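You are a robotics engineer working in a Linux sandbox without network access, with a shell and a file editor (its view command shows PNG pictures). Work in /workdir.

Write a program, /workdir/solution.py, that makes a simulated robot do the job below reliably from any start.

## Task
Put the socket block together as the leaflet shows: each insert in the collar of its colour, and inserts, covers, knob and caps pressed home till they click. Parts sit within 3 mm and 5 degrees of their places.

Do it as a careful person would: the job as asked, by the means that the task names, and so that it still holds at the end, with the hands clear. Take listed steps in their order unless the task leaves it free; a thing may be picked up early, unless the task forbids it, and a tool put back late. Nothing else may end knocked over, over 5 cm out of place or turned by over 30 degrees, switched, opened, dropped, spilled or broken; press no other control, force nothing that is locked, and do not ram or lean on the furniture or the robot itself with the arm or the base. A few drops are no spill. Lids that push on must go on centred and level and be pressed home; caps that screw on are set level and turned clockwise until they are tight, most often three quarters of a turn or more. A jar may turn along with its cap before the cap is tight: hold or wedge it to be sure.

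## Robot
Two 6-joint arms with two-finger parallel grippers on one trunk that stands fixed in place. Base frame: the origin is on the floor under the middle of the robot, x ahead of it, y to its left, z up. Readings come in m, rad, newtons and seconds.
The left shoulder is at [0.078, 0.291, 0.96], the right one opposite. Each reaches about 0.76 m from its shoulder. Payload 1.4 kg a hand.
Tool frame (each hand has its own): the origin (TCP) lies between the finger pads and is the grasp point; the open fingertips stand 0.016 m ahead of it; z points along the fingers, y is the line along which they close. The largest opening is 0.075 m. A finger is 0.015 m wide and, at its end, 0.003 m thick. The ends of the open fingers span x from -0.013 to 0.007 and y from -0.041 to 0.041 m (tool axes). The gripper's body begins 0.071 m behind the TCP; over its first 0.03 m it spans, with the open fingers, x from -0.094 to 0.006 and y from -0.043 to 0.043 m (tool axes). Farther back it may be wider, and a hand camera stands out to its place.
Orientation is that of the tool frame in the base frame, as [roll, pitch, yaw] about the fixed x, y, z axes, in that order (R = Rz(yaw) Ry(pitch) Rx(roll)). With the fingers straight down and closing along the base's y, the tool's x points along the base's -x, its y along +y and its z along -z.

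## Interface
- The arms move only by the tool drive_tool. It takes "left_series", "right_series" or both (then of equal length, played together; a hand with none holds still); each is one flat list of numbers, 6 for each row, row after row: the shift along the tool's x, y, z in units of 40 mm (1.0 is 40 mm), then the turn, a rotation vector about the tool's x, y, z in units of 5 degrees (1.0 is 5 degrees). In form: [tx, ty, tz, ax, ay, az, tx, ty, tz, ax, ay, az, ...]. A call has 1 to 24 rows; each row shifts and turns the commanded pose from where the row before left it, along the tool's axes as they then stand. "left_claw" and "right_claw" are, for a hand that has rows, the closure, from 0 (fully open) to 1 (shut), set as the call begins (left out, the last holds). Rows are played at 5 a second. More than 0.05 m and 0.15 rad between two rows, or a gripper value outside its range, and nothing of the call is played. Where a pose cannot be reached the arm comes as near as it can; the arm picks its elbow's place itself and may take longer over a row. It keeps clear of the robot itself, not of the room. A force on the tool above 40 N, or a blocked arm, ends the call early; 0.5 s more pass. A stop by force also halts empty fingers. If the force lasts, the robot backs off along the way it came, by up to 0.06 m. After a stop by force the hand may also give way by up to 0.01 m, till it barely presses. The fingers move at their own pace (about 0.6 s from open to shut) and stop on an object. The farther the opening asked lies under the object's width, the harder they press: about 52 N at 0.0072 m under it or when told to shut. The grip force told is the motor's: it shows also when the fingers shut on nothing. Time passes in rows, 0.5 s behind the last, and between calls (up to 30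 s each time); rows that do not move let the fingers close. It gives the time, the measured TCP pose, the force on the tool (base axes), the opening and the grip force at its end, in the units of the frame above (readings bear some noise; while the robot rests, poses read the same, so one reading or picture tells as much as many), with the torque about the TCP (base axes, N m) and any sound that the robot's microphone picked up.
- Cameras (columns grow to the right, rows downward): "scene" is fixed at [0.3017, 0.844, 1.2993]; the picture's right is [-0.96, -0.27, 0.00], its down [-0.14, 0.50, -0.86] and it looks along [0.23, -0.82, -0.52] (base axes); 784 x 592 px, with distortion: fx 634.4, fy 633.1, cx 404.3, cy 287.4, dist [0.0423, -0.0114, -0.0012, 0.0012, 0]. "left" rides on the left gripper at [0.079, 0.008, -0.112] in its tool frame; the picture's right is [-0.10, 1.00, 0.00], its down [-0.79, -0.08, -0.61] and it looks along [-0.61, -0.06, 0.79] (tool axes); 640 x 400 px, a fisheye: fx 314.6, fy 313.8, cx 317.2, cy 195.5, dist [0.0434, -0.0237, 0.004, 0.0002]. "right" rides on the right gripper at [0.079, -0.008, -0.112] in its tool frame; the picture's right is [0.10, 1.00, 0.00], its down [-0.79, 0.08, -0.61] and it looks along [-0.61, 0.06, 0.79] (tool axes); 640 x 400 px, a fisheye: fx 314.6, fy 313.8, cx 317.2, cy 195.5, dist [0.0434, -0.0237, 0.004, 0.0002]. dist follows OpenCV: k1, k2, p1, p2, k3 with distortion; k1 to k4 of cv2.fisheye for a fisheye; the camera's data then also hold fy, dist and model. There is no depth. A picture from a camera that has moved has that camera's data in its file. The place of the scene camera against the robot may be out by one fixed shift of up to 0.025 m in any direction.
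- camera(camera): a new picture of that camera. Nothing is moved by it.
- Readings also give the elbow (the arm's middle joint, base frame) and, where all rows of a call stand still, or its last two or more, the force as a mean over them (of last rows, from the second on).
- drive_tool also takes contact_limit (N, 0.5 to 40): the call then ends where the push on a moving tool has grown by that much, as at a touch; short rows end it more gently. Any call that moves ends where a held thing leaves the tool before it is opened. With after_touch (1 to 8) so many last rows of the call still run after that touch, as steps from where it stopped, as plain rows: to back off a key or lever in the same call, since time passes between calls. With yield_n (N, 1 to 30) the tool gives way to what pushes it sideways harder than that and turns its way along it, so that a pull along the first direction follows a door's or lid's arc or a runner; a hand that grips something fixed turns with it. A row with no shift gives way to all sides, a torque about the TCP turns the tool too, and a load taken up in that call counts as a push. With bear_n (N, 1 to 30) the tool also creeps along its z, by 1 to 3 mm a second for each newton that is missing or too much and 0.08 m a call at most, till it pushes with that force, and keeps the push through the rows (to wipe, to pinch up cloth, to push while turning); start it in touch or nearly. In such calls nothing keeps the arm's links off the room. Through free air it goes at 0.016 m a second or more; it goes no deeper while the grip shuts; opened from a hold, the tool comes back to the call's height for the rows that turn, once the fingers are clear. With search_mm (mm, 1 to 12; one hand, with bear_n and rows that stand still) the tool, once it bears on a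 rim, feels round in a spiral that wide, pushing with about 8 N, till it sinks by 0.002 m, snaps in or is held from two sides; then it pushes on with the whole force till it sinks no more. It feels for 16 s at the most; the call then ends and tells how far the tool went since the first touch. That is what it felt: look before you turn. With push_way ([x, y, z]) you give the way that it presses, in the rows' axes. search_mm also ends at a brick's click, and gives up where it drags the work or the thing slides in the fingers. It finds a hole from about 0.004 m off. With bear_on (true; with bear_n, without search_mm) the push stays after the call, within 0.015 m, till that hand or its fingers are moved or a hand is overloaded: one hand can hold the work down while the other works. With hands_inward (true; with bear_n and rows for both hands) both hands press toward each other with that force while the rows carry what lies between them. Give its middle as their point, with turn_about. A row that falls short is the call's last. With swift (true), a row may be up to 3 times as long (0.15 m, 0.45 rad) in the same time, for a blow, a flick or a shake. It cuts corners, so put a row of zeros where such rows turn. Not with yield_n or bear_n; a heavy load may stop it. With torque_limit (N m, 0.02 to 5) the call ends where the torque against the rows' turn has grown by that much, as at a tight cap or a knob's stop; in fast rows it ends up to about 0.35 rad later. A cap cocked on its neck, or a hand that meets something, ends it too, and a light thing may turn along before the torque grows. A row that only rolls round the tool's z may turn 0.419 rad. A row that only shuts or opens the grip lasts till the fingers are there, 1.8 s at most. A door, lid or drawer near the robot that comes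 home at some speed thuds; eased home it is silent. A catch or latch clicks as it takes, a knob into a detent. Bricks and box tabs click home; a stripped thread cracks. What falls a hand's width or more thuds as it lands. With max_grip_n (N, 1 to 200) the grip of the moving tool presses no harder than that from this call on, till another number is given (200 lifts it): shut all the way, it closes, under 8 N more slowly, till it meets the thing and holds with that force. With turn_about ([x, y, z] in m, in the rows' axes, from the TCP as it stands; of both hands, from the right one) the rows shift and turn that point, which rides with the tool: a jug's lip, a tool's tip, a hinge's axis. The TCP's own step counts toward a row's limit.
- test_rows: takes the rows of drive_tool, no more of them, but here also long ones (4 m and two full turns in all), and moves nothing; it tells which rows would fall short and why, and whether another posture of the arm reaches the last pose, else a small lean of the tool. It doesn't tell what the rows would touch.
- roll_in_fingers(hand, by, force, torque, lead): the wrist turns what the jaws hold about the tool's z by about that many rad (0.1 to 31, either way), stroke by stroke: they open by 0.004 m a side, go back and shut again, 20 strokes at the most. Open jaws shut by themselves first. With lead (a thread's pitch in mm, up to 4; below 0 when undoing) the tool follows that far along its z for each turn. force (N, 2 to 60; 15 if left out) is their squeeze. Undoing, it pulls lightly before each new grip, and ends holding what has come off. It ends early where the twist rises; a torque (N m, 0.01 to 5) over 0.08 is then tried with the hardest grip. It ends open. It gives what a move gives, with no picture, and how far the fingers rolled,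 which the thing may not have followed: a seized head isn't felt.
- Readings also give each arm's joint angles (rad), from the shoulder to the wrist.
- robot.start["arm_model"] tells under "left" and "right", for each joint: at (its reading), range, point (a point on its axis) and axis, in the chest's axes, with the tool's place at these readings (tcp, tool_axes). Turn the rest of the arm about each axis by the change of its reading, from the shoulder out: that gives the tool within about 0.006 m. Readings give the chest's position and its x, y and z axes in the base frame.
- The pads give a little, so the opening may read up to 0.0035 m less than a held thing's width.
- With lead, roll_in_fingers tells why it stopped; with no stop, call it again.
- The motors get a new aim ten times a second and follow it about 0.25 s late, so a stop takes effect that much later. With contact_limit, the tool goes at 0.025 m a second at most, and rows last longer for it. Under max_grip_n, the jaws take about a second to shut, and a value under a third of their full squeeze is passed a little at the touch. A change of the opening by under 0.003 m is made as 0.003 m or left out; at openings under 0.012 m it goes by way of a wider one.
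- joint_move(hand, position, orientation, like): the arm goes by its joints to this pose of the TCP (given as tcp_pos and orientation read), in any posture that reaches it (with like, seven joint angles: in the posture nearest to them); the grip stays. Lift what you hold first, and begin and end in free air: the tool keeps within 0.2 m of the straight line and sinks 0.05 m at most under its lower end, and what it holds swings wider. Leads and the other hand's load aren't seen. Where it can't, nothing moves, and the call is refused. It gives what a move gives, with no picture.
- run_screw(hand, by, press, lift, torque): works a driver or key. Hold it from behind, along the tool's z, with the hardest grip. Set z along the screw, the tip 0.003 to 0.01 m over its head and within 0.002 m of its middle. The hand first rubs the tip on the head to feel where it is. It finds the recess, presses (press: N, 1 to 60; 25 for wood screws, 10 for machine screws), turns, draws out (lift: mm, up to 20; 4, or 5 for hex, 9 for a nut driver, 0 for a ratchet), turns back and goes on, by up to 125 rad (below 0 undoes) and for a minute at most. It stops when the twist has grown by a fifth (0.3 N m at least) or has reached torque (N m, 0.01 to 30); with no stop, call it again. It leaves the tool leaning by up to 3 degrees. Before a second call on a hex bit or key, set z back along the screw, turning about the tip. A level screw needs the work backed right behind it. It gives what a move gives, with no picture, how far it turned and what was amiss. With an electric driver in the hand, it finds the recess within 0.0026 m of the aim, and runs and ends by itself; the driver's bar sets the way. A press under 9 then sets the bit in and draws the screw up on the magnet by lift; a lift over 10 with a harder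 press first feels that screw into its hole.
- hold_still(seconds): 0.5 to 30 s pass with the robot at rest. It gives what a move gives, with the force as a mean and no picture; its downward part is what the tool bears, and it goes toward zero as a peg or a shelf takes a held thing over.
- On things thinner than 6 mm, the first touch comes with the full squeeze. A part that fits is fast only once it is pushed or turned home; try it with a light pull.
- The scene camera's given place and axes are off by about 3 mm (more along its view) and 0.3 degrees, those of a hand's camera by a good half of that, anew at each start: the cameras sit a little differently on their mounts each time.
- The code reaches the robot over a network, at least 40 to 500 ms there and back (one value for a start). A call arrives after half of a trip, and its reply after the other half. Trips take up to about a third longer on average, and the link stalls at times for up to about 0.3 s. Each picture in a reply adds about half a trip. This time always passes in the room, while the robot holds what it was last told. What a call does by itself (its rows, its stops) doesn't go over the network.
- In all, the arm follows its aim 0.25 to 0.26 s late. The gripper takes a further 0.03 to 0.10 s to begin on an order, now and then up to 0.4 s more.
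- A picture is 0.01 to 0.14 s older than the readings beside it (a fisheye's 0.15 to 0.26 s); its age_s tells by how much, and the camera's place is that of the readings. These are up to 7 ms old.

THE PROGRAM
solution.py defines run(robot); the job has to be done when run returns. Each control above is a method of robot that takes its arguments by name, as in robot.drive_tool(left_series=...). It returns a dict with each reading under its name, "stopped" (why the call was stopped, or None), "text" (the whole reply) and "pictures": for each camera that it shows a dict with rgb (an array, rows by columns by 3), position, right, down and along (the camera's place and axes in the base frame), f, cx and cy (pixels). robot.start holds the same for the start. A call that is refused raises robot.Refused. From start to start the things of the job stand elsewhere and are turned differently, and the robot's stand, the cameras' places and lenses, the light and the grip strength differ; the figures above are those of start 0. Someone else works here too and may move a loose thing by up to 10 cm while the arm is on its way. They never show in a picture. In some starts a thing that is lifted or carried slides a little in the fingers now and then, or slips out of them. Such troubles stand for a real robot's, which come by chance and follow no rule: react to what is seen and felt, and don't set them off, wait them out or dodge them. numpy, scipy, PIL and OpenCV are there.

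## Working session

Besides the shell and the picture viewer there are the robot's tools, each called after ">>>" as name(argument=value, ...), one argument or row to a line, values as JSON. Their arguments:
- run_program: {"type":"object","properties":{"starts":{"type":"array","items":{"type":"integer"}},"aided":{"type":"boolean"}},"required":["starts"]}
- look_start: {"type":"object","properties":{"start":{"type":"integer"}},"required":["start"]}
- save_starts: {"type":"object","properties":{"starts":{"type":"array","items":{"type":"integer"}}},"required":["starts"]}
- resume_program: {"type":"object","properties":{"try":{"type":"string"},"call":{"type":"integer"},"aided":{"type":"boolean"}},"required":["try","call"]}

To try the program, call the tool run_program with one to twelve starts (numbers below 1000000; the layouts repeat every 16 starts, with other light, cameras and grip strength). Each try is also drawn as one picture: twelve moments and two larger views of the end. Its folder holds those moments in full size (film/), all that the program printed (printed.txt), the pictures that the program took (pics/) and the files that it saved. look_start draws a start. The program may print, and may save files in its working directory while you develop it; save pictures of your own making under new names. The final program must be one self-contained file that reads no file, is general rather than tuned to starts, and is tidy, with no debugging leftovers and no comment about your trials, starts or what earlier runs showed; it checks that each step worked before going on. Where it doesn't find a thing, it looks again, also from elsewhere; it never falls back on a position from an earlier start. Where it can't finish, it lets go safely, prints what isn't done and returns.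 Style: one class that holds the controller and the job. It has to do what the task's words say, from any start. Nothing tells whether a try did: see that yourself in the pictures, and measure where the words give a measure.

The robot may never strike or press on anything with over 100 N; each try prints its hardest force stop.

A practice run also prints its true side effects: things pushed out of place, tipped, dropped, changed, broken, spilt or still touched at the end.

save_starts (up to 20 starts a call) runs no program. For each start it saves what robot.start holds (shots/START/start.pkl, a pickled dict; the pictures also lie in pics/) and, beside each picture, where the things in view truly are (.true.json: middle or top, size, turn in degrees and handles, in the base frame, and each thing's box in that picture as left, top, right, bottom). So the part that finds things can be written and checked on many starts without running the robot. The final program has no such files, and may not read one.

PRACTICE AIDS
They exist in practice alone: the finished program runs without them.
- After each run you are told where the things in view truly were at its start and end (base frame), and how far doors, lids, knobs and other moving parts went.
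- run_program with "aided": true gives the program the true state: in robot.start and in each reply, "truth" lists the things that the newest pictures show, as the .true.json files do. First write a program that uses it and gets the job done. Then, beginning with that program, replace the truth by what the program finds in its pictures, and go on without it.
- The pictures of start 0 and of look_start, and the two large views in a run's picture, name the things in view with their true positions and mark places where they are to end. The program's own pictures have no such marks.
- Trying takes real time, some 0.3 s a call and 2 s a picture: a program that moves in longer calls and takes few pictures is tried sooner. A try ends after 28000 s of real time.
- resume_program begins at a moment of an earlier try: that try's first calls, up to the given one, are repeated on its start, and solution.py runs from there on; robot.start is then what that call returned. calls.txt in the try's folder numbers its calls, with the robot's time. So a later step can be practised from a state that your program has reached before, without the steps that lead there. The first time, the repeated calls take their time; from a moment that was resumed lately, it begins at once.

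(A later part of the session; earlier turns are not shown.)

```bash
cd /workdir && cat src/p2_view.py src/p3_find.py
```

```text
# ---------------------------------------------------------------- matching shapes in a hand camera's picture

def ray_hits(solids, points, eye, grow=0.0):
    """Whether a solid lies between each point and the eye, and whether one lies behind the point."""
    starts, runs = (p.reshape(-1, 3).T.astype(np.float32) for p in (points, eye - points))
    before, behind = np.zeros((2, starts.shape[1]), bool)
    for planes in solids:
        planes = planes.astype(np.float32)
        slope = planes[:, :3] @ runs
        slope[np.abs(slope) < 1e-9] = 1e-9
        cut = (np.float32(grow) - planes[:, 3:] - planes[:, :3] @ starts) / slope
        far = np.copysign(np.float32(1e9), slope)
        enter, leave = np.minimum(cut, -far).max(0), np.maximum(cut, -far).min(0)
        before |= np.maximum(enter, 0) < np.minimum(leave, 1)
        behind |= enter < np.minimum(leave, 0)
    return before.reshape(points.shape[:-1]), behind.reshape(points.shape[:-1])


def placed(solids, p, grow=0.0):
    """Convex solids carried into the outer frame by pose p."""
    return [(planes - [0, 0, 0, grow]) @ inv(p) for planes in solids]


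def camera_pose(picture):
    axes = np.array([picture[k] for k in ("right", "down", "along")], float).T
    return pose(picture["position"], Rotation.from_matrix(axes).as_matrix())


def make_view(picture, **facts):
    raw = picture["rgb"].astype(np.float32)
    fine = cv2.GaussianBlur(raw, (0, 0), 0.8)
    return Record(rgb=picture["rgb"], fine=fine, soft=cv2.GaussianBlur(raw, (0, 0), 1.5),
                  burnt=cv2.erode((fine.min(-1) > 244).astype(np.float32), np.ones((5, 5))),
                  dist=np.array(picture["dist"], float), level=float(np.median(fine[:200])) + 4,
                  focal=np.array([picture["f"], picture["fy"]]), centre=np.array([picture["cx"], picture["cy"]]),
                  grain=max(0.5, 2.2 * float(np.median(np.abs(np.diff(fine[:150], axis=1))))), **facts)


def mount_view(view, camera, screens=()):
    """Gives a view the pose of its camera, and the solids that stand in its way."""
    view.eye, view.axes, view.screens = camera[:3, 3], camera[:3, :3], list(screens)
    return view


def bent(view, angle):
    k, square = view.dist, angle * angle
    return angle * (1 + square * (k[0] + square * (k[1] + square * (k[2] + square * k[3]))))


def pixels(view, points):
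    local = (points - view.eye) @ view.axes
    off = np.hypot(local[..., 0], local[..., 1]) + 1e-12
    angle = np.minimum(np.arctan2(off, local[..., 2]), 1.5)
    return local[..., :2] * (bent(view, angle) / off)[..., None] * view.focal + view.centre


def in_picture(view, where, margin=4):
    size = np.array(view.rgb.shape[1::-1])
    return ((where > margin) & (where < size - margin)).all(-1) & (np.linalg.norm(where - view.centre, axis=-1) < 345)


def sample(image, where):
    flat = where.reshape(-1, 2).astype(np.float32)
    grid = np.resize(flat, (len(flat) // 512 + 1, 512, 2))
    values = cv2.remap(image, grid, None, cv2.INTER_LINEAR, borderMode=cv2.BORDER_REPLICATE)
    values = values.reshape(grid.shape[0] * 512, -1)
    return values[:len(flat)].reshape(*where.shape[:-1], values.shape[1])


def turned(poses, h, vectors):
    return np.einsum("nij,nj->ni", poses[h, :3, :3], vectors)


def eye_in(view, poses):
    return np.einsum("hji,hj->hi", poses[:, :3, :3], view.eye - poses[:, :3, 3])


def showing_edges(view, shape, poses, screens=()):
    """The edge samples that show at each pose: pose index, sample index, and whether the paint ends there."""
    eye = eye_in(view, poses)
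    sight = unit(eye[:, None] - shape.at)
    one, two = np.sum(sight * shape.face1, -1), np.sum(sight * shape.face2, -1)
    border = (one > 0) != (two > 0)
    shows = border | shape.sharp & (np.minimum(one, two) > 0.1) | shape.flat & (one > 0.12)
    h, i = np.nonzero(shows & (np.abs(np.sum(sight * shape.along, -1)) < 0.97))
    hidden, backed = ray_hits(shape.solids, shape.at[i], eye[h], -0.25 * MM)
    points = turned(poses, h, shape.at[i]) + poses[h, :3, 3]
    hidden |= ray_hits(view.screens + list(screens), points, view.eye)[0]
    where = pixels(view, points)
    keep = ~hidden & in_picture(view, where) & (sample(view.burnt, where)[:, 0] < 0.5)
    painted = shape.flat[i] | border[h, i] & (~backed | (shape.paint[i] != shape.paint[0]))
    return h[keep], i[keep], painted[keep]


def match_edges(view, shape, poses, h, i, painted, reach):
    """Seeks each sample's edge up to `reach` pixels to its sides: how far off it is, and how sure."""
    points = turned(poses, h, shape.at[i]) + poses[h, :3, 3]
    along = turned(poses, h, shape.along[i])
    across = unit(np.cross(points - view.eye, along))
    across *= np.where(np.sum(across * turned(poses, h, shape.outward[i]), 1) < 0, -1, 1)[:, None]
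    here = pixels(view, points)
    way = (pixels(view, points + 0.1 * MM * across) - here) / (0.1 * MM)
    lag = 2 if reach > 4 else 4
    steps = np.arange(-reach - 1, reach + 1.01, 2 / lag)
    line = here[:, None] + steps[:, None] * unit(way)[:, None]
    if reach > 4:
        colour = sample(view.soft, line)
    else:
        side = unit(pixels(view, points + 0.1 * MM * along) - here)[:, None]
        colour = sum(sample(view.fine, line + k * side) for k in (-2, 0, 2)) / 3
    fall = colour[:, :-lag] - colour[:, lag:]
    agree = np.einsum("nsc,nc->ns", fall, TONES[shape.paint[i]] * painted[:, None])
    size = np.sqrt(np.einsum("nsc,nsc->ns", fall, fall))
    size = np.maximum(size + 1.5 * np.minimum(agree, 0), 0) + np.maximum(agree, 0)
    size /= 2 * view.grain + 0.04 * colour.mean((1, 2))[:, None]
    steps = steps[lag // 2 + 1:-lag // 2 - 1]
    left, mid, right = size[:, :-2], size[:, 1:-1], size[:, 2:]
    sure = np.where((mid >= left) & (mid > right), mid * mid / (mid * mid + 2.0), 0)
    sure *= (mid / (size.max(1, keepdims=True) + 1e-6)) ** 0.35
    best = np.arange(len(h)), np.argmax(sure * np.exp(-0.5 * (steps / (0.6 * reach)) ** 2), 1)
    between = (right[best] - left[best]) / (2 * mid[best] - left[best] - right[best] + 1e-6)
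    return points, across * np.linalg.norm(way, axis=1)[:, None], steps[best[1]] + np.clip(between, -1, 1) / lag, sure[best]


def matches(views, shape, poses, reach, screens):
    """For all edge samples that show: pose and sample index, paint flag, place, pixels per metre across, offset, trust."""
    showing = [(view, showing_edges(view, shape, poses, screens)) for view in views]
    found = [edges + match_edges(view, shape, poses, *edges, reach) for view, edges in showing if len(edges[0])]
    return [np.concatenate(column) for column in zip(*found)]


def ties(shift, turn):
    """Weights that hold a fit to a guess, from how far (m, rad; per axis) that may be out."""
    return np.diag(1 / np.r_[np.ones(3) * shift, np.ones(3) * turn] ** 2)


def fit(views, shape, poses, reaches=(8, 6, 4, 3, 2, 2), tie=ties(10 * MM, 15 * DEG), screens=(), anchor=None):
    """Moves each pose till the shape's edges lie on those of the picture; it is tied to the anchor, or else to its start."""
    poses = np.array(poses, float).reshape(-1, 4, 4)
    first = poses.copy() if anchor is None else np.broadcast_to(anchor, poses.shape)
    for reach in reaches:
        found = matches(views, shape, poses, reach, screens)
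        if not found:
            break
        h, _, _, points, across, off, sure = found
        pivots = carry(poses, shape.middle[None])[:, 0]
        rows = np.c_[across, np.cross(points - pivots[h], across)]
        drift = np.c_[pivots - carry(first, shape.middle[None])[:, 0],
                      Rotation.from_matrix(poses[:, :3, :3] @ np.swapaxes(first[:, :3, :3], 1, 2)).as_rotvec()]
        member = csr_matrix((np.ones(len(h)), (h, np.arange(len(h)))), shape=(len(poses), len(h)))
        step, spread = np.zeros((len(poses), 6)), 0.25 * reach
        for width in (3, 1.5, 1):
            rest = (off - np.sum(rows * step[h], 1)) / (width * spread)
            weighted = rows * (sure / (1 + rest ** 2) ** 2 / (2 * spread) ** 2)[:, None]
            normal = (member @ (weighted[:, :, None] * rows[:, None]).reshape(-1, 36)).reshape(-1, 6, 6) + tie
            step = np.linalg.solve(normal, (member @ (weighted * off[:, None]) - drift @ tie)[..., None])[..., 0]
        poses[:, :3, :3] = Rotation.from_rotvec(step[:, 3:]).as_matrix() @ poses[:, :3, :3]
        poses[:, :3, 3] = pivots + step[:, :3] - poses[:, :3, :3] @ shape.middle
    return poses


def support(views, shape, poses, screens=(), tight=1.0):
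    """For each pose, the share of its showing edges that the picture bears out, and how many show."""
    poses = np.array(poses, float).reshape(-1, 4, 4)
    found = matches(views, shape, poses, 3, screens)
    if not found:
        return np.zeros((2, len(poses)))
    h, i, painted, _, _, off, sure = found
    weight = np.where(painted, 1.0 + shape.flat[i], 0.5)
    total = np.bincount(h, weight, len(poses))
    borne = np.bincount(h, weight * sure * np.exp(-0.5 * (off / tight) ** 2), len(poses))
    return borne / (total + 2), total


def scatter(view, guess, count, spread):
    """A guess, and others like it that are out by some `spread` degrees as the camera sees them."""
    turns = Rotation.from_rotvec(np.random.default_rng(count).normal(0, spread * DEG, (count, 3))).as_matrix()
    return np.array([guess] + [pose(view.eye, turn) @ pose(-view.eye) @ guess for turn in turns])


def merit(view, shape, poses, screens=()):
    """For each pose, by how many edge samples the picture bears it out better than chance would."""
    shares, counts = support([view], shape, poses, screens)
    return counts * (shares - 0.3)


def best_fit(view, thing, guesses, tie=ties(15 * MM, 6 * DEG), screens=(), reaches=(12, 8, 6, 4, 3), anchor=None):
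    """The pose that the picture bears out best, starting from these guesses, and how well it does."""
    poses = fit([view], thing.rough, guesses, reaches, tie, screens, anchor)
    best = fit([view], thing.shape, poses[merit(view, thing.rough, poses, screens).argmax()], (3, 2, 2, 2), tie, screens, anchor)
    return best[0], support([view], thing.shape, best, screens)[0][0]


# ---------------------------------------------------------------- finding things by their paint

TABLE_TOP, BOARD_THICK = 0.74, 0.012
CELL = 3 * MM
SURE = 0.36  # a score that makes it needless to seek a part further
FIELD = np.stack(np.meshgrid(np.arange(0.16, 0.78, CELL), np.arange(-0.54, 0.58, CELL), [TABLE_TOP]), -1)[:, :, 0]


def paint_shares(view, colours):
    """How well each colour passes for each of the paints, from 0 to 1."""
    r, g, b = np.moveaxis(np.log(colours + 4), -1, 0)
    light, tint = np.log((colours.mean(-1) + 4) / view.level), np.abs(r - b - 0.1)
    margins = [1 + 0 * r, np.minimum(r - g, r - 2 * g + b) - 0.25, b - r - 0.2, np.minimum(-0.25 * light - 0.08, 0.45 - tint),
               np.minimum(0.4 * light - 0.1, 0.25 - tint), g - b - 0.2, np.minimum(light + 0.9, 0.3 - tint),
               np.minimum(r - b - 0.38, 0.55 - r + g)]
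    return 0.5 + 0.5 * np.tanh(np.stack(margins, -1) / 0.12)


def in_sight(view, points, screens=()):
    return in_picture(view, pixels(view, points)) & ~ray_hits(view.screens + list(screens), points, view.eye)[0]


def edginess(view):
    """A picture of how near each pixel is to an edge, from 0 to 1."""
    light = view.soft.mean(-1)
    slope = np.hypot(*np.gradient(light)) / (0.4 * view.grain + 0.015 * light)
    return cv2.GaussianBlur(slope ** 2 / (slope ** 2 + 1), (0, 0), 2)


def overhead(views, surface, screens=()):
    """A map of the paints on a surface over the field, as the views show it on average; for no paint, of its edges."""
    total, weights = 0, 0.1
    for view in views:
        where = pixels(view, surface)
        shares = paint_shares(view, sample(view.soft, where))
        shares[..., PLAIN] = sample(edginess(view), where)[..., 0]
        shows = cv2.resize(in_sight(view, surface[::3, ::3], screens).astype(np.float32), surface.shape[1::-1]) > 0.99
        weight = (shows * np.minimum(0.35 / np.linalg.norm(surface - view.eye, axis=-1), 1) ** 3)[..., None]
        total, weights = total + weight * shares, weights + weight
    usual = np.median((total / weights)[weights[..., 0] > 0.3], axis=0) if np.max(weights) > 0.3 else 0
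    return ((total + 0.1 * usual) / weights).astype(np.float32)


def likely_places(paints, paint, shape, count, allowed=1.0):
    """The cells of a map where a patch of paint, or a loop of edges, has about the shape's outline; best first, each
    with its yaw."""
    radius = np.linalg.norm(shape.half[:2])
    smear = 0.3 * shape.half[2] + CELL * (paint == PLAIN)
    reach = np.arange(-int(radius / CELL) - 10, int(radius / CELL) + 11) * CELL
    cells = np.stack(np.meshgrid(reach, reach, [-0.01]), -1)[:, :, 0]
    core, inner, between, outer = (ray_hits(shape.solids, cells, 100 * EZ, grow)[0]
                                   for grow in (-smear, smear, 2 * smear, 2 * smear + 9 * MM))
    inner, ring = inner & ~(core & (paint == PLAIN)), outer & ~between
    stencil = (inner / inner.sum() - ring / max(ring.sum(), inner.sum())).astype(np.float32)
    yaws = np.arange(0, 180, min(0.012 / radius / DEG, 30))
    turns = [cv2.getRotationMatrix2D((len(reach) // 2,) * 2, -yaw, 1) for yaw in yaws]
    fits = np.array([cv2.filter2D(paints[..., paint], -1, cv2.warpAffine(stencil, turn, stencil.shape))
                     for turn in turns])
    best = fits.max(0) * allowed
    places = []
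    while len(places) < count and best.max() > 0.06:
        cell = np.unravel_index(best.argmax(), best.shape)
        places.append((cell, yaws[fits[:, cell[0], cell[1]].argmax()]))
        best[np.linalg.norm(FIELD - FIELD[cell], axis=-1) < max(radius, 0.025)] = 0
    return places


def box_guesses(view):
    """Poses of the box that put its red and blue collars on patches of those colours."""
    surface = FIELD + (BOARD_THICK + COLLAR_TOP * MM) * EZ
    paints, patches = overhead([view], surface), []
    for paint in (RED, BLUE):
        stats = cv2.connectedComponentsWithStats((paints[..., paint] > 0.3).astype(np.uint8))[2][1:]
        patches.append([surface[y + high // 2, x + wide // 2] for x, y, wide, high, area in stats if area > 10])
    return [pose((red + blue) / 2, swing(EX, unit(blue - red))) @ pose(-COLLAR_TOP * MM * EZ)
            for red, blue in itertools.product(*patches) if abs(np.linalg.norm(blue - red) - 2 * PITCH * MM) < 0.025]


def paint_match(view, shape, poses, screens=()):
    """For each pose, how well the picture has the shape's paint at its spots."""
    eye = eye_in(view, poses)
    h, i = np.nonzero(np.sum(unit(eye[:, None] - shape.spot_at) * shape.spot_face, -1) > 0.2)
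    points = turned(poses, h, shape.spot_at[i]) + poses[h, :3, 3]
    shows = in_sight(view, points, screens) & ~ray_hits(shape.solids, shape.spot_at[i], eye[h], -0.25 * MM)[0]
    shaded = (shape.paint[0] == WHITE) & (turned(poses, h, shape.spot_face[i])[:, 2] < 0.7)
    shares = paint_shares(view, sample(view.fine, pixels(view, points)))
    right = np.where(shaded, shares[:, GREY], shares[:, shape.paint[0]])
    return np.bincount(h, shows * right, len(poses)) / (np.bincount(h, shows, len(poses)) + 0.2)


def evidence(view, thing, shape, poses, screens=()):
    """For each pose, how much of the picture speaks for the thing lying so, and the most that could."""
    shares, counts = support([view], shape, poses, screens)
    lean = np.max([poses[:, 2, :3] @ rest[2, :3] for rest in thing.rests], axis=0)
    usual = 1 - 0.05 * (1 - poses[:, 2, 2]) - 0.08 * np.minimum((1 - lean) / 0.03, 1)
    return counts * (shares - 0.3) / 0.7 * np.sqrt(paint_match(view, shape, poses, screens)) * usual, counts


def resting(shape, turn, spot):
    """The pose of a shape that lies turned this way with its middle over a spot of the floor."""
    middle = turn[:3, :3] @ shape.middle
    return moved(turn, spot - [middle[0], middle[1], (shape.points @ turn[2, :3]).min()])


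def lies(part, spot, yaw):
    """The ways in which a part may lie over a spot."""
    if len(part.rests) == 1:
        return resting(part.shape, spin(EZ, yaw), spot + 0.008 * EZ)[None]
    return np.array([resting(part.shape, spin(EZ, yaw + more) @ rest, spot) for rest in part.rests
                     for more in range(0, 1 if part.round and rest[2, 2] ** 2 > 0.5 else 180, 30)])


def centre(thing, p):
    return p[:3, :3] @ thing.shape.middle + p[:3, 3]


def jostled(shape, poses, count, shift, degrees):
    """Each pose as it is and, `count` in all, shifted and tilted at random about the shape's middle."""
    out = np.repeat(poses, count, 0)
    noise = np.random.default_rng(len(out)).normal(size=(len(out), 6)) * np.r_[shift, shift, shift / 2, [degrees * DEG] * 3]
    noise[::count] = 0
    middles = carry(out, shape.middle[None])[:, 0] + noise[:, :3]
    out[:, :3, :3] = Rotation.from_rotvec(noise[:, 3:]).as_matrix() @ out[:, :3, :3]
    out[:, :3, 3] = middles - out[:, :3, :3] @ shape.middle
    return out


def search(view, thing, first, screens):
    """The few best poses of a thing in a view, each of another lie, from guesses that may be well out."""
    shape, tie = thing.rough, ties(np.array([15, 15, 4]) * MM, 12 * DEG)
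    kept, guesses = np.zeros((0, 4, 4)), jostled(shape, first, 2, 6 * MM, 0)
    for wide in (True, False, False):
        poses = np.vstack([kept, fit([view], shape, guesses, (14, 12, 9, 5, 3) if wide else (8, 5, 3, 3), tie, screens)])
        poses = poses[np.argsort(-evidence(view, thing, shape, poses, screens)[0])]
        kept = []
        while len(poses) and len(kept) < 4:
            kept.append(poses[0])
            alike = np.einsum("hij,tij->ht", poses[:, :3, :3], (poses[0] @ thing.turns)[:, :3, :3]).max(1)
            poses = poses[alike < 1 + 2 * np.cos(25 * DEG)]
        kept = np.array(kept)
        guesses = jostled(shape, kept, 6, 3 * MM, 9)
        if wide:
            shift = (centre(thing, kept[0]) - centre(thing, first[0])) * [1, 1, 0]
            overturned = [kept[0] @ pose(shape.middle) @ spin(EZ, yaw) @ rest @ pose(-shape.middle)
                          for rest in thing.rests for yaw in (0, 90)]
            guesses = np.vstack([guesses, pose(shift) @ first, overturned])
    return kept


def refit(view, thing, poses, screens):
    """Each of the poses, found elsewhere, as this view shows it best."""
    tie = ties(6 * MM, 4 * DEG)
    tries = fit([view], thing.rough, jostled(thing.rough, poses, 5, 3 * MM, 0), (6, 4, 3), tie, screens)
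    best = evidence(view, thing, thing.rough, tries, screens)[0].reshape(len(poses), -1).argmax(1)
    return fit([view], thing.shape, tries[5 * np.arange(len(poses)) + best], (3, 2), tie, screens)


def recognise(views, thing, guesses, screens=()):
    """The pose near the guesses that the nearest views bear out best, with the evidence for it and its score."""
    spots = carry(guesses[0], thing.rough.spot_at)
    worth = np.array([in_sight(view, spots, screens).mean() ** 3 / np.linalg.norm(spots.mean(0) - view.eye) for view in views])
    chosen = [views[k] for k in np.argsort(-worth)[:3] if worth[k] >= 0.25 * worth.max()]
    poses = np.vstack([search(view, thing, guesses, screens) for view in chosen[:2]])
    fits = np.array([refit(view, thing, poses, screens) for view in chosen])
    gains, counts = np.swapaxes([evidence(view, thing, thing.shape, p, screens) for view, p in zip(chosen, fits)], 0, 1)
    sunk = carry(guesses, thing.shape.points)[..., 2].min() - carry(fits, thing.shape.points)[..., 2].min(-1)
    gains *= 1 - np.clip((sunk - 3 * MM) / 0.02, 0, 0.4)
    k = gains.sum(0).argmax()
    weights = np.maximum(gains[:, k], 1) ** 2
    middle = np.average(carry(fits[:, k], thing.shape.middle[None])[:, 0], 0, weights)
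    turn = Rotation.from_matrix(fits[:, k, :3, :3]).mean(weights).as_matrix()
    return Record(pose=pose(middle - turn @ thing.shape.middle, turn), gain=gains[:, k].mean(), eye=chosen[0].eye,
                  score=gains[:, k].sum() / (counts[:, k].sum() + 1))
```

```bash
cd /workdir && cat src/p4_arm.py src/p5_plan.py src/p60_job.py
```

```text
# ---------------------------------------------------------------- the arm and the hand

SHOULDER_OUT, UPPER_ARM, FOREARM, WRIST = 0.02, 0.264, np.array([0.245, 0, 0.06]), 0.074
TCP_FROM_WRIST = np.array([0.044, 0, 0.1663])
JOINT_LOW = np.array([-2.5, -1.53, 0.6, -1.53, -1.53, -2.05])
JOINT_HIGH = np.array([2.5, 2.05, 3.05, 1.53, 1.53, 2.05])
STIFFNESS = np.array([80.0, 80, 80, 10, 10, 10])  # N m per rad that a joint's command leads it by
DRAG = np.array([0.22, 0.7, 0.45, 0.4, 0.38, 0.35]) * DEG  # what a moving joint trails its command by
BACKLASH = np.array([0.3, 0, 0, 0, 0, 0]) * DEG
JOINT_DOUBT = np.array([0.6, 0.7, 0.8, 2.5, 1.5, 2.5]) * DEG  # how far a joint's reading may be out
FOOTING_TILT, FOOTING_DOUBT = np.array([0, -1.2, 0]) * DEG, np.array([0.4, 0.4, 0.2]) * DEG
LEAST_BEND = JOINT_LOW[2] - np.arctan2(FOREARM[2], FOREARM[0])  # a straighter elbow can snap through
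STRETCH = (UPPER_ARM + np.linalg.norm(FOREARM)) * np.cos(LEAST_BEND / 2)
FULL_OPENING = 0.075
# Sections of a finger in mm: z, x of its flared edge, thickness. Its straight edge is at x = 7.
FINGER = np.array([[16, -8, 3], [8, -11, 3.5], [0, -14, 5], [-12, -19, 7.5], [-25, -26, 10], [-37, -36, 14],
                   [-48, -49, 17], [-58, -67, 21], [-68, -94, 24]], float)
CAMERA_AT = np.array([0.079, 0, -0.112])
CLEAR_SIGHT = unit(np.array([-0.36, 0, 0.93]))  # a way from the camera that the fingers are not in


def about(axis, angles):
    return Rotation.from_rotvec(np.multiply.outer(angles, axis)).as_matrix()


def chain(root, q):
    """For an arm that stands at pose `root` with joint angles q (one set or many): the tool's pose, and each
    joint's point and axis."""
    q = np.asarray(q, float)
    base = root[:3, :3] @ about(EZ, q[..., 0])
    upper = base @ about(EY, q[..., 1])
    fore = upper @ about(EY, q[..., 2] - np.pi / 2)
    link = fore @ about(EY, q[..., 3])
    hand = link @ about(EZ, q[..., 4]) @ rot(EY * np.pi / 2) @ about(EZ, q[..., 5])
    shoulder = root[:3, 3] + SHOULDER_OUT * base[..., 0]
    elbow = shoulder + UPPER_ARM * upper[..., 2]
    cuff = elbow + fore @ FOREARM
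    wrist = cuff + WRIST * link[..., 0]
    tool = np.broadcast_to(np.eye(4), q.shape[:-1] + (4, 4)).copy()
    tool[..., :3, :3], tool[..., :3, 3] = hand, wrist + hand @ TCP_FROM_WRIST
    points = np.stack([root[:3, 3] + 0 * wrist, shoulder, elbow, cuff, wrist, wrist], -2)
    return tool, points, np.stack([base[..., 2]] + [base[..., 1]] * 3 + [link[..., 2], hand[..., 2]], -2)


def jacobian(root, q, point):
    _, points, axes = chain(root, q)
    return np.vstack([np.cross(axes, point - points).T, axes.T])


def solve_joints(root, tool):
    """Joint angles for tool poses (as near as the arm gets), and the room left to its limits in metres."""
    tool = inv(root) @ tool
    hand = tool[..., :3, :3]
    wrist = tool[..., :3, 3] - hand @ TCP_FROM_WRIST
    q = np.zeros(tool.shape[:-2] + (6,))
    q[..., 0] = np.arctan2(wrist[..., 1], wrist[..., 0])
    local = np.swapaxes(about(EZ, q[..., 0]), -1, -2) @ hand
    pitch = np.arctan2(-local[..., 2, 2], local[..., 0, 2])
    q[..., 4] = np.arcsin(np.clip(local[..., 1, 2], -1, 1))
    q[..., 5] = np.arctan2(local[..., 1, 0], local[..., 1, 1])
    out = np.hypot(wrist[..., 0], wrist[..., 1]) - SHOULDER_OUT - WRIST * np.cos(pitch)
    up = wrist[..., 2] + WRIST * np.sin(pitch)
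    span, fore = np.hypot(out, up), np.linalg.norm(FOREARM)
    bend = np.arccos(np.clip((span ** 2 - UPPER_ARM ** 2 - fore ** 2) / (2 * UPPER_ARM * fore), -1, np.cos(LEAST_BEND)))
    q[..., 1] = np.arctan2(out, up) - np.arctan2(fore * np.sin(bend), UPPER_ARM + fore * np.cos(bend))
    q[..., 2] = bend + np.arctan2(FOREARM[2], FOREARM[0])
    q[..., 3] = pitch - q[..., 1] - q[..., 2] + np.pi / 2
    limits = np.minimum(q - JOINT_LOW, JOINT_HIGH - q)[..., [0, 1, 3, 4, 5]].min(-1)
    return np.clip(q, JOINT_LOW, JOINT_HIGH), np.minimum(STRETCH - span, 0.15 * limits)


def finger_points(opening, sections):
    """Points on the skin of the two fingers, in the tool's frame."""
    return [np.array([[x, side * (opening / 2 / MM + y), z] for z, flare, thick in sections
                      for x in np.linspace(7, flare, 3 if z > -20 else 5) for y in (0, thick)]) * MM for side in (-1, 1)]


def hand_points(opening, spare=0.0):
    """Points on the whole hand: body, motor, the camera on its stalk, and the fingers as they open by `spare` more."""
    body = [[x, y, z] for x in (-96, -68, -40, -13, 14) for y in (-48, -24, 0, 24, 48) for z in (-70, -95)]
    motor = [[-44 + 34 * np.cos(a), 34 * np.sin(a), z] for a in np.arange(8) * np.pi / 4 for z in (-125, -160)]
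    camera = [[86 + x, y, -121 + z] for x, z in ((19, 0), (-19, 0), (0, 19), (0, -19), (13, 13)) for y in (-22, 0, 22)]
    stalk = [[x, y, -117] for x in (15, 35, 55) for y in (-10, 10)]
    spread = np.clip(FULL_OPENING - opening, 0, spare) / 2 / MM
    hull = np.c_[FINGER[:, 0], np.interp(FINGER[:, 0], (-54, 16), (-94, -8)), FINGER[:, 2] + spread]
    return np.vstack(finger_points(opening, hull) + [np.array(body + motor + camera + stalk) * MM])


def hand_screens(opening):
    """Convex solids, in the tool's frame, that cover the hand where its camera sees it."""
    solids = [hull_planes(f) for rows in (FINGER[:5], FINGER[4:]) for f in finger_points(opening + 2 * MM, rows)]
    return placed(solids + [hull_planes(oblong(110, 110, -66, -41), oblong(110, 110, -130, -41))], np.eye(4), 1.2 * MM)


def finger_outline():
    """The edges of the open fingers that stand out against the table in the hand's own camera."""
    heights = (12, 6, 0, -8, -16, -25, -34, -42)
    thick, flare = (2.5, 3.6, 4.7, 6.0, 8.1, 12.0, 15.7, 19.1), (-8.1, -13.5, -18.6, -23.5, -28.5, -34.1)
    pieces = dots([CAMERA_AT], EZ, PLAIN) + solid(oblong(1, 1, -200), oblong(1, 1, -201))
    for side in (-1, 1):
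        for line in (np.array([[7, side * (37.5 + y), z] for y, z in zip(thick, heights)]) * MM,
                     np.array([[x, side * 37.5, z] for x, z in zip(flare, heights)]) * MM):
            pieces += [edge(a, b, EX, EX, PLAIN) for a, b in zip(line, line[1:])]
    shape = make_shape(2, pieces)
    shape.middle = CAMERA_AT
    return shape


def camera_mount(picture, tool):
    """Where a hand's camera truly sits in the tool's frame, from how it sees the open fingers; and how sure that is."""
    told = inv(tool) @ camera_pose(picture)
    view, shape = mount_view(make_view(picture), told), finger_outline()
    guesses = [pose(np.array(shift) * MM) for shift in itertools.product((-2.5, 0, 2.5), repeat=3)]
    poses = fit([view], shape, guesses, (8, 6, 4, 3, 2, 2), ties(4 * MM, 0.15 * DEG))
    scores = support([view], shape, poses)[0]
    return inv(poses[scores.argmax()]) @ told, scores.max()


def hand_turn(heading, lean):
    """The tool's axes with the fingers down, leant forward by `lean` and facing `heading` (degrees)."""
    return rot(EZ * heading * DEG) @ rot(-EY * lean * DEG) @ np.diag([-1.0, 1, -1])


# ---------------------------------------------------------------- keeping clear

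TRAVEL_FLOOR = TABLE_TOP + 0.085


def crate(p, middle, half):
    """An obstacle: a box with these half sizes round `middle` in the frame of pose p."""
    return inv(p @ pose(middle)), np.asarray(half, float)


def outside(points, obstacle):
    """How far each point lies outside an obstacle; below zero within it."""
    frame, half = obstacle
    out = np.abs(points @ frame[:3, :3].T + frame[:3, 3]) - half
    return np.linalg.norm(np.maximum(out, 0), axis=-1) + np.minimum(out.max(-1), 0)


def clearance(points, crates, floor=TABLE_TOP):
    """The least distance from each set of points (last but one axis) to the floor and the obstacles."""
    sets = points.reshape(-1, *points.shape[-2:])
    least, middles = sets[..., 2].min(-1) - floor, sets.mean(1)
    radii = np.linalg.norm(sets - middles[:, None], axis=-1).max(1)
    for obstacle in crates:
        k = np.flatnonzero(outside(middles, obstacle) - radii < np.minimum(least, 0.03))
        least[k] = np.minimum(least[k], outside(sets[k], obstacle).min(-1))
    return least.reshape(points.shape[:-2])


def own_body(side):
    """The slab that the arms stand on, its mast, and the other arm where it waits."""
    return [crate(np.eye(4), (0.05, 0, 0.84), (0.135, 0.44, 0.045)), crate(np.eye(4), (0, 0, 1.2), (0.08, 0.06, 0.4)),
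            crate(np.eye(4), (0.2, -0.47 * side, 1.1), (0.22, 0.17, 0.17)),
            crate(np.eye(4), (0.06, 0.3 * side, 0.95), (0.075, 0.06, 0.1))]


# ---------------------------------------------------------------- the parts, and ways to hold them

PAD = np.array([-0.5, 0, 8.5]) * MM  # middle of a finger's 15 mm square end, in the tool's frame
TIP = np.array([7, 0, 16]) * MM  # the fingers' lowest edge when the hand leans forward
WIDE, NARROW = 0.016, 0.006  # how much wider than a loose part the fingers open round it, and where room is short
SIDE_RESTS = [spin(EX, 90), spin(EX, -90)]
END_RESTS = [spin(EY, 90), spin(EY, -90)]
UPRIGHT, UPSIDE_DOWN = np.eye(4), spin(EX, 180)


def make_grips(holds, setback):
    """Tool poses in a part's frame. A hold is (heading, x, z, width, fitting), in degrees and mm.

    A hold for fitting keeps the fingers above z; any other has their ends centred there and comes from all round.
    A hand that leans far, to reach far, takes hold nearer by `setback`.
    """
    rows = []
    for heading, x, z, width, fitting in holds:
        for back, lean in itertools.product((0, 180), range(-40, 61, 5) if fitting else range(-180, 180, 10)):
            rise = 7.5 * (abs(np.cos(lean * DEG)) + abs(np.sin(lean * DEG))) * fitting
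            place = (x, 0, z + rise) + hand_turn(heading + back, 0)[:, 0] * np.interp(lean, (25, 40), (0, setback))
            rows.append((pose(place * MM, hand_turn(heading + back, lean)) @ pose(-PAD), width * MM, fitting))
    tools, widths, fitting = map(np.array, zip(*rows))
    return Record(tool=tools, width=widths, fitting=fitting)


def make_thing(name, pieces, step=1.5, **facts):
    return Record(name=name, pieces=pieces, shape=make_shape(step, pieces), rough=make_shape(2.5 * step, pieces),
                  pose=None, **facts)


def make_part(name, pieces, seats, turns, holds, rests, joint, press, looks=None, setback=0):
    """A loose part; lengths in mm. `seats` are its places (x, z) on the box, and it fits them in `turns` turns.

    It looks the same from above in `looks` turns, if those are more. `press` is the height on it where the fingertips push it home, and how far apart they stand for that.
    """
    turns, looks = (np.array([spin(EZ, 360 * k / count) for k in range(count)]) for count in (turns, looks or turns))
    part = make_thing(name, pieces, seats=[pose((x * MM, 0, z * MM)) for x, z in seats], turns=turns, looks=looks,
                      grips=make_grips(holds, setback), rests=[UPRIGHT] + rests, joint=joint, press=np.array(press) * MM,
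                      round=len(turns) > 4, seat=None, taken_from=None, done=False, doubted=False, duds=[], score=0,
                      misses=0, presses=0)
    part.size = round(part.shape.half[0] / MM)
    return part


def make_joint(entry, depth, lip=(0, 0), slope=(0, 0), offset=(0, 0), aside=3.5, askew=8.0, spare=6.0, leeway=0.0, clicks=True):
    """How a part meets the box, in mm and degrees.

    It meets the rim `entry` over its seat and is safely in at `depth` under that, less any `leeway` while the fingers
    are in the way. Its corner at `lip` (x, y) goes in first, tilted by `slope` and set back by `offset` (inward for a
    peg; outward, below zero, for what goes over one). The fingers have `spare` room to let go of it.
    """
    return Record(entry=entry * MM, depth=depth * MM, lip=np.array(lip) * MM, slope=np.array(slope) * DEG,
                  offset=np.array(offset) * MM, aside=aside * MM, askew=askew * DEG, spare=spare * MM, leeway=leeway * MM, clicks=clicks)


def make_parts():
    """The parts in the order in which they go on."""
    parts, all_rests = [], SIDE_RESTS + END_RESTS + [UPSIDE_DOWN]
    for name, paint, x in (("socket", DARK, 0), ("switch", RED, -PITCH), ("timer", BLUE, PITCH)):
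        holds = [(90, 0, 19, 46, True), (0, 0, 19, 40, True), (90, 0, 20, 46, False), (0, 0, 20, 40, False)]
        parts.append(make_part(name + " insert", insert_pieces(paint), [(x, 19)], 2, holds, all_rests,
                               make_joint(32, 14, (23, 20), (5.5, 6), (3.5, 3.5)), (43, 20)))
    parts.append(make_part("frame", frame_pieces(), [(0, BOX_TOP)], 2, [(90, 35.5, 3, 18, True)], [],
                           make_joint(4, 4, aside=2.2, askew=3, spare=2.2, leeway=1.3, clicks=False), (7, 66), setback=15))
    for name, pieces, x, height in (("socket", socket_cover_pieces(), 0, 20.5), ("switch", switch_cover_pieces(), -PITCH, 16),
                                    ("timer", timer_cover_pieces(), PITCH, 14.1)):
        holds = [(heading, 0, z, 56, fitting) for heading in (90, 0) for z, fitting in ((4, True), (4, False), (11, False))]
        parts.append(make_part(name + " cover", pieces, [(x, 54)], 2, holds, all_rests,
                               make_joint(8, 7, (19, 15), (3, 4), (-2, -2)), (height, 44), 4 if name == "timer" else 2))
    parts.append(make_part("knob", knob_pieces(), [(PITCH, 68.1)], 12, 
                           [(90, 0, 3.5, 27, True), (90, 0, 4.5, 27, False), (90, 0, 12, 27, False)],
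                           SIDE_RESTS + [UPSIDE_DOWN], make_joint(9.9, 8, aside=7), (17, 6)))
    for _ in range(2):
        parts.append(make_part("cap", cap_pieces(), [(-HOLE_X, 37), (HOLE_X, 37)], 12,
                               [(90, 0, 10.5, 23.5, True), (90, 0, 9.5, 23.5, False), (90, 0, 15, 23.5, False)], SIDE_RESTS + [UPSIDE_DOWN],
                               make_joint(10, 8, aside=7), (22, 6)))
    return parts


def way_up(tools):
    """The way nearest to straight up that slides the fingers off what lies between them."""
    return unit(EZ - tools[..., :3, 1] * tools[..., 2:3, 1])


def hand_costs(arm, tools, crates, opening, spare=0.0, slack=0.0):
    """How awkward each tool pose is for the arm, or infinity where it cannot be had even with some slack."""
    raised = tools.copy()
    raised[:, :3, 3] += 0.03 * way_up(tools)
    room = np.minimum(solve_joints(arm.root, tools)[1], solve_joints(arm.root, raised)[1])
    costs, k = np.full(len(tools), np.inf), np.flatnonzero(room + slack > MM)
    if len(k):
        points = hand_points(opening, spare)
        tip = points[:, 2] > -0.02
        near, far = (clearance(carry(tools[k], points[which]), crates + own_body(arm.side)) for which in (tip, ~tip))
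        cost = (0.6 * (1 + tools[k, 2, 2]) + 1.5 * np.exp(-room[k] / 0.012) + 2 * tools[k, 2, 1] ** 2
                + 2 * np.exp(-np.abs(far) / 0.008) + 0.5 * np.exp(-np.abs(near) / 0.002)
                + 2 * np.maximum(0.7 + tools[k, 2, 2], 0))
        for blocked in arm.blocked:
            cost += 3 * np.exp(-np.sum(((tools[k] - blocked) / [0.6, 0.6, 0.6, 0.03]) ** 2, axis=(1, 2)))
        costs[k] = np.where((near + slack > 0.5 * MM) & (far + slack > 4 * MM), cost, np.inf)
    return costs


def grip_costs(arms, part, poses, crates, spare, slack, usable=True):
    """For each pose of a part, and each arm and grip: its cost, and which of the part's like turns is best for it."""
    grips, variants = part.grips, (np.array(poses)[:, None] @ part.turns).reshape(-1, 4, 4)
    costs = np.full((len(variants), len(arms), len(grips.tool)), np.inf)
    level = np.abs(variants[:, 2, :3] @ grips.tool[:, :3, 1].T) < 0.62
    from_above = variants[:, 2, :3] @ grips.tool[:, :3, 2].T < -0.5
    for width in np.unique(grips.width):
        n, g = np.nonzero(level & from_above & usable & (grips.width == width))
        for a, arm in enumerate(arms if len(n) else []):
            costs[n, a, g] = hand_costs(arm, variants[n] @ grips.tool[g], crates, width, spare, slack)
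    costs = costs.reshape(len(poses), len(part.turns), -1)
    return costs.min(1), costs.argmin(1)


# ---------------------------------------------------------------- the controller and the job

# Places of the left tool to look over the work from (x, y, z, heading, lean); the right one's are mirrored.
SURVEY = [(0.28, 0.06, 0.97, -15, 15), (0.36, 0.03, 0.97, -30, 15), (0.44, 0.24, 0.93, -45, 15),
          (0.48, 0.42, 0.93, -75, 15), (0.36, 0.36, 0.93, -90, -15), (0.32, 0.30, 0.97, 5, 15)]


class SocketBlockJob:
    """Finds the parts with the hand cameras and fits them one by one, steering by sight against the box."""

    def __init__(self, robot):
        self.robot = robot
        self.arms = []
        for name, side in zip(HANDS, (1, -1)):
            points = np.array(robot.start["arm_model"][name]["point"]) + robot.start["chest position"]
            root = pose(np.r_[points[0, :2], points[1, 2]])
            self.arms.append(Record(name=name, side=side, told_root=root, root=root, offset=np.zeros(6), sag=np.zeros(6),
                                    way=np.zeros(6), blocked=[], slack=0.0, part=None))
        self.clicks = self.pops = self.surveys = 0
        self.note(robot.start)
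        for arm in self.arms:
            arm.sent, arm.parked, arm.adrift = arm.read.copy(), False, True
            arm.mount = camera_mount(robot.start["pictures"][arm.name], arm.read_tool)[0]
        self.box, self.board = make_thing("box", box_pieces(), 3), make_thing("board", board_pieces(), 12)
        self.parts = make_parts()

    # ------------------------------------------------------------ moving

    def note(self, reply):
        """Takes over the readings of a reply."""
        self.reply = reply
        heard = " ".join(line for line in reply["text"].splitlines() if line.startswith("heard"))
        self.clicks, self.pops = self.clicks + heard.count("snap"), self.pops + heard.count("pop")
        for arm in self.arms:
            turn = Rotation.from_euler("xyz", reply[arm.name + "_orientation"]).as_matrix()
            arm.read_tool = pose(reply[arm.name + "_tcp_pos"], turn)
            arm.read = solve_joints(arm.told_root, arm.read_tool)[0]
            arm.q = arm.read + arm.offset
            arm.tool = chain(arm.root, arm.q)[0]
            arm.opening = reply[arm.name + "_grip_width"]
            arm.force = np.array(reply[arm.name + "_contact_force"])

    def play(self, arm, path, opening=None, pace=1.0, rest=0, free=True, **options):
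        """Commands the joints along a path. Tells whether it was played to its end."""
        joints = [arm.sent]
        for q in path:
            start, goal = joints[-1], q - arm.offset
            for count in itertools.count(max(1, int(np.abs(goal - start).max() / (0.14 * pace)))):
                steps = np.linspace(start, goal, count + 1)
                tools = chain(arm.root, steps)[0]
                if (np.array([gap(a, b) for a, b in zip(tools, tools[1:])]) < pace * np.array([0.045, 0.14])).all():
                    break
            joints += list(steps[1:])
        joints += joints[-1:] * rest
        tools = chain(arm.root, np.array(joints))[0]
        rows = [np.r_[step[:3, 3] / 0.04, rotvec(step) / (5 * DEG)] for step in map(np.matmul, map(inv, tools), tools[1:])]
        if opening is not None:
            options[arm.name + "_claw"] = float(np.clip(1 - opening / FULL_OPENING, 0, 1))
        for first in range(0, len(rows), 24):
            series = {arm.name + "_series": np.ravel(rows[first:first + 24]).tolist()}
            self.note(self.robot.drive_tool(**series, **options))
            arm.sent = joints[min(first + 24, len(rows))]
            halted = self.reply["stopped"] or arm.name + " hand out of reach" in self.reply["text"]
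            if halted:
                arm.sent, arm.adrift = arm.read.copy(), True
            if arm.part and arm.opening < 0.45 * arm.width:
                part, arm.part = arm.part, None
                part.pose = resting(part.shape, pose(turn=(arm.tool @ arm.hold)[:3, :3]), self.under(arm.tool[:3, 3], True))
                part.doubted = True
                self.play(arm, [], opening=arm.opening + 0.012, rest=2)
                self.rise(arm, 0.03 * EZ)
                raise RuntimeError("it slipped out of the fingers")
            if halted:
                return False
        if free:
            arm.sent = arm.read + np.clip(arm.sent - arm.read, -2.5 * DEG, 2.5 * DEG)
        return True

    def retake(self, arm):
        """After a stop the robot's command is not known exactly: sets it outright, in free air."""
        if arm.adrift:
            goal = solve_joints(arm.told_root, moved(arm.read_tool, 0.01 * EZ))[0]
            tool = chain(arm.told_root, goal)[0]
            try:
                self.note(self.robot.joint_move(hand=arm.name, position=tool[:3, 3].tolist(),
                                                orientation=Rotation.from_matrix(tool[:3, :3]).as_euler("xyz").tolist()))
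                arm.sent, arm.adrift = goal, False
            except self.robot.Refused:
                log('retake refused')  #D
                pass

    def outline(self, arm, opening=None):
        """Points on the hand and on what it holds, in the tool's frame."""
        hand = hand_points(max(arm.opening, opening or 0))
        return np.vstack([hand, carry(arm.hold, arm.part.shape.points)]) if arm.part else hand

    def route(self, arm, goal, opening=None):
        """Joint waypoints to the goal: up clear of the parts, across, and down."""
        points = self.outline(arm, opening)
        crates = own_body(arm.side) + ([] if self.box.pose is None else [crate(self.box.pose, (0, 0, 0.05), (0.16, 0.055, 0.05))])
        ends = chain(arm.root, np.array([arm.q, goal]))[0]
        if gap(*ends)[0] < 0.025 and gap(*ends)[1] < 12 * DEG:
            return [goal]
        home = solve_joints(arm.root, pose((0.38, 0.24 * arm.side, 0.95), hand_turn(0, 10)))[0]
        best = None
        for extra, via in itertools.product((0, 0.02, 0.04, 0.07, 0.11), ([], [home])):
            lifts = np.maximum(TRAVEL_FLOOR + 0.003 + extra - carry(ends, points)[..., 2].min(-1), 0)
            up, down = (solve_joints(arm.root, np.array([moved(end, EZ * lift * k) for k in (0.5, 1)]))[0]
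                        for end, lift in zip(ends, lifts))
            cross = [up[1]] + via + [down[1]]
            steps = np.vstack([np.linspace(a, b, 14) for a, b in zip(cross, cross[1:])])
            room = clearance(carry(chain(arm.root, steps)[0], points), crates, TRAVEL_FLOOR).min()
            cost = extra + 0.09 * len(via) - 20 * min(room, 0)
            if best is None or cost < best[0]:
                best = cost, (list(up) if lifts[0] else []) + via + (list(down[::-1]) if lifts[1] else []) + [goal]
        return best[1]

    def go(self, arm, tool, opening=None):
        for _ in range(3):
            self.retake(arm)
            if self.play(arm, self.route(arm, solve_joints(arm.root, tool)[0], opening), opening, rest=1):
                return
        raise RuntimeError(f"the {arm.name} arm is held up")

    def park(self, arm):
        if not arm.parked:
            self.go(arm, pose((0.27, 0.45 * arm.side, 0.97), hand_turn(25 * arm.side, 5)))
            arm.parked = True

    def travel(self, arm, tool, opening=None):
        """Takes the tool to a pose in free air, with the other arm out of the way."""
        for other in self.arms:
            if other is not arm:
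                self.park(other)
        arm.parked = False
        self.go(arm, tool, opening)

    def land(self, arm, tool, up=EZ, free=True):
        """Comes down to a pose with every joint under way, so that the friction of each can be allowed for. The joints
        keep to the ways they last landed in, where they can, so that their backlash is the same as in the last picture."""
        goal = solve_joints(arm.root, tool)[0]
        turns = np.array(list(itertools.product((-3, -1.5, 0, 1.5, 3), repeat=3)))
        starts = np.array([moved(tool, 0.014 * up) @ pose(PAD, rot(turn * DEG)) @ pose(-PAD) for turn in turns])
        runs = goal - solve_joints(arm.root, starts)[0]
        shares = np.clip(runs / (2 * DRAG + BACKLASH), -1, 1)
        run = runs[np.argmax((np.abs(shares) + shares * arm.way) @ [2, 1, 1, 1, 1, 0.3] - 0.05 * np.abs(turns).sum(1))]
        arm.way, drag = np.sign(run), np.sign(run) * DRAG
        path = [-run - drag] * 2 + [drag - share * run for share in (1, 0.7, 0.4, 0.15, 0)]
        self.play(arm, goal + arm.sag + np.array(path), free=False)
        if free:
            arm.sag = np.clip(arm.sag + goal - arm.q - 0.4 * np.clip(goal - arm.q, -2 * DRAG, 2 * DRAG), -4 * DRAG, 4 * DRAG)
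        return ((tool - arm.tool) @ np.r_[PAD, 1])[:3]

    def bearing(self, arm, tool, force, point):
        """The joint commands that make the soft arm, held at this pose, push with a force through a point."""
        q = solve_joints(arm.root, tool)[0]
        return q + arm.sag + jacobian(arm.root, q, point)[:3].T @ force / STIFFNESS

    def ease(self, arm, goal, rows, **options):
        """Takes the joint commands evenly to a goal, whatever the hand is up against."""
        return self.play(arm, np.linspace(arm.sent + arm.offset, goal, rows + 1)[1:], free=False, **options)

    def rise(self, arm, shift):
        """Takes the push off the hand and draws it straight away."""
        tools = np.array([moved(arm.tool, share * shift) for share in (0, 0.2, 0.45, 0.7, 1)])
        path = solve_joints(arm.root, tools)[0]
        lead = np.clip(3 * (path[-1] - path[0]) / 4, -DRAG, DRAG)
        self.play(arm, path + arm.sag + lead, rest=1)
        self.retake(arm)
```

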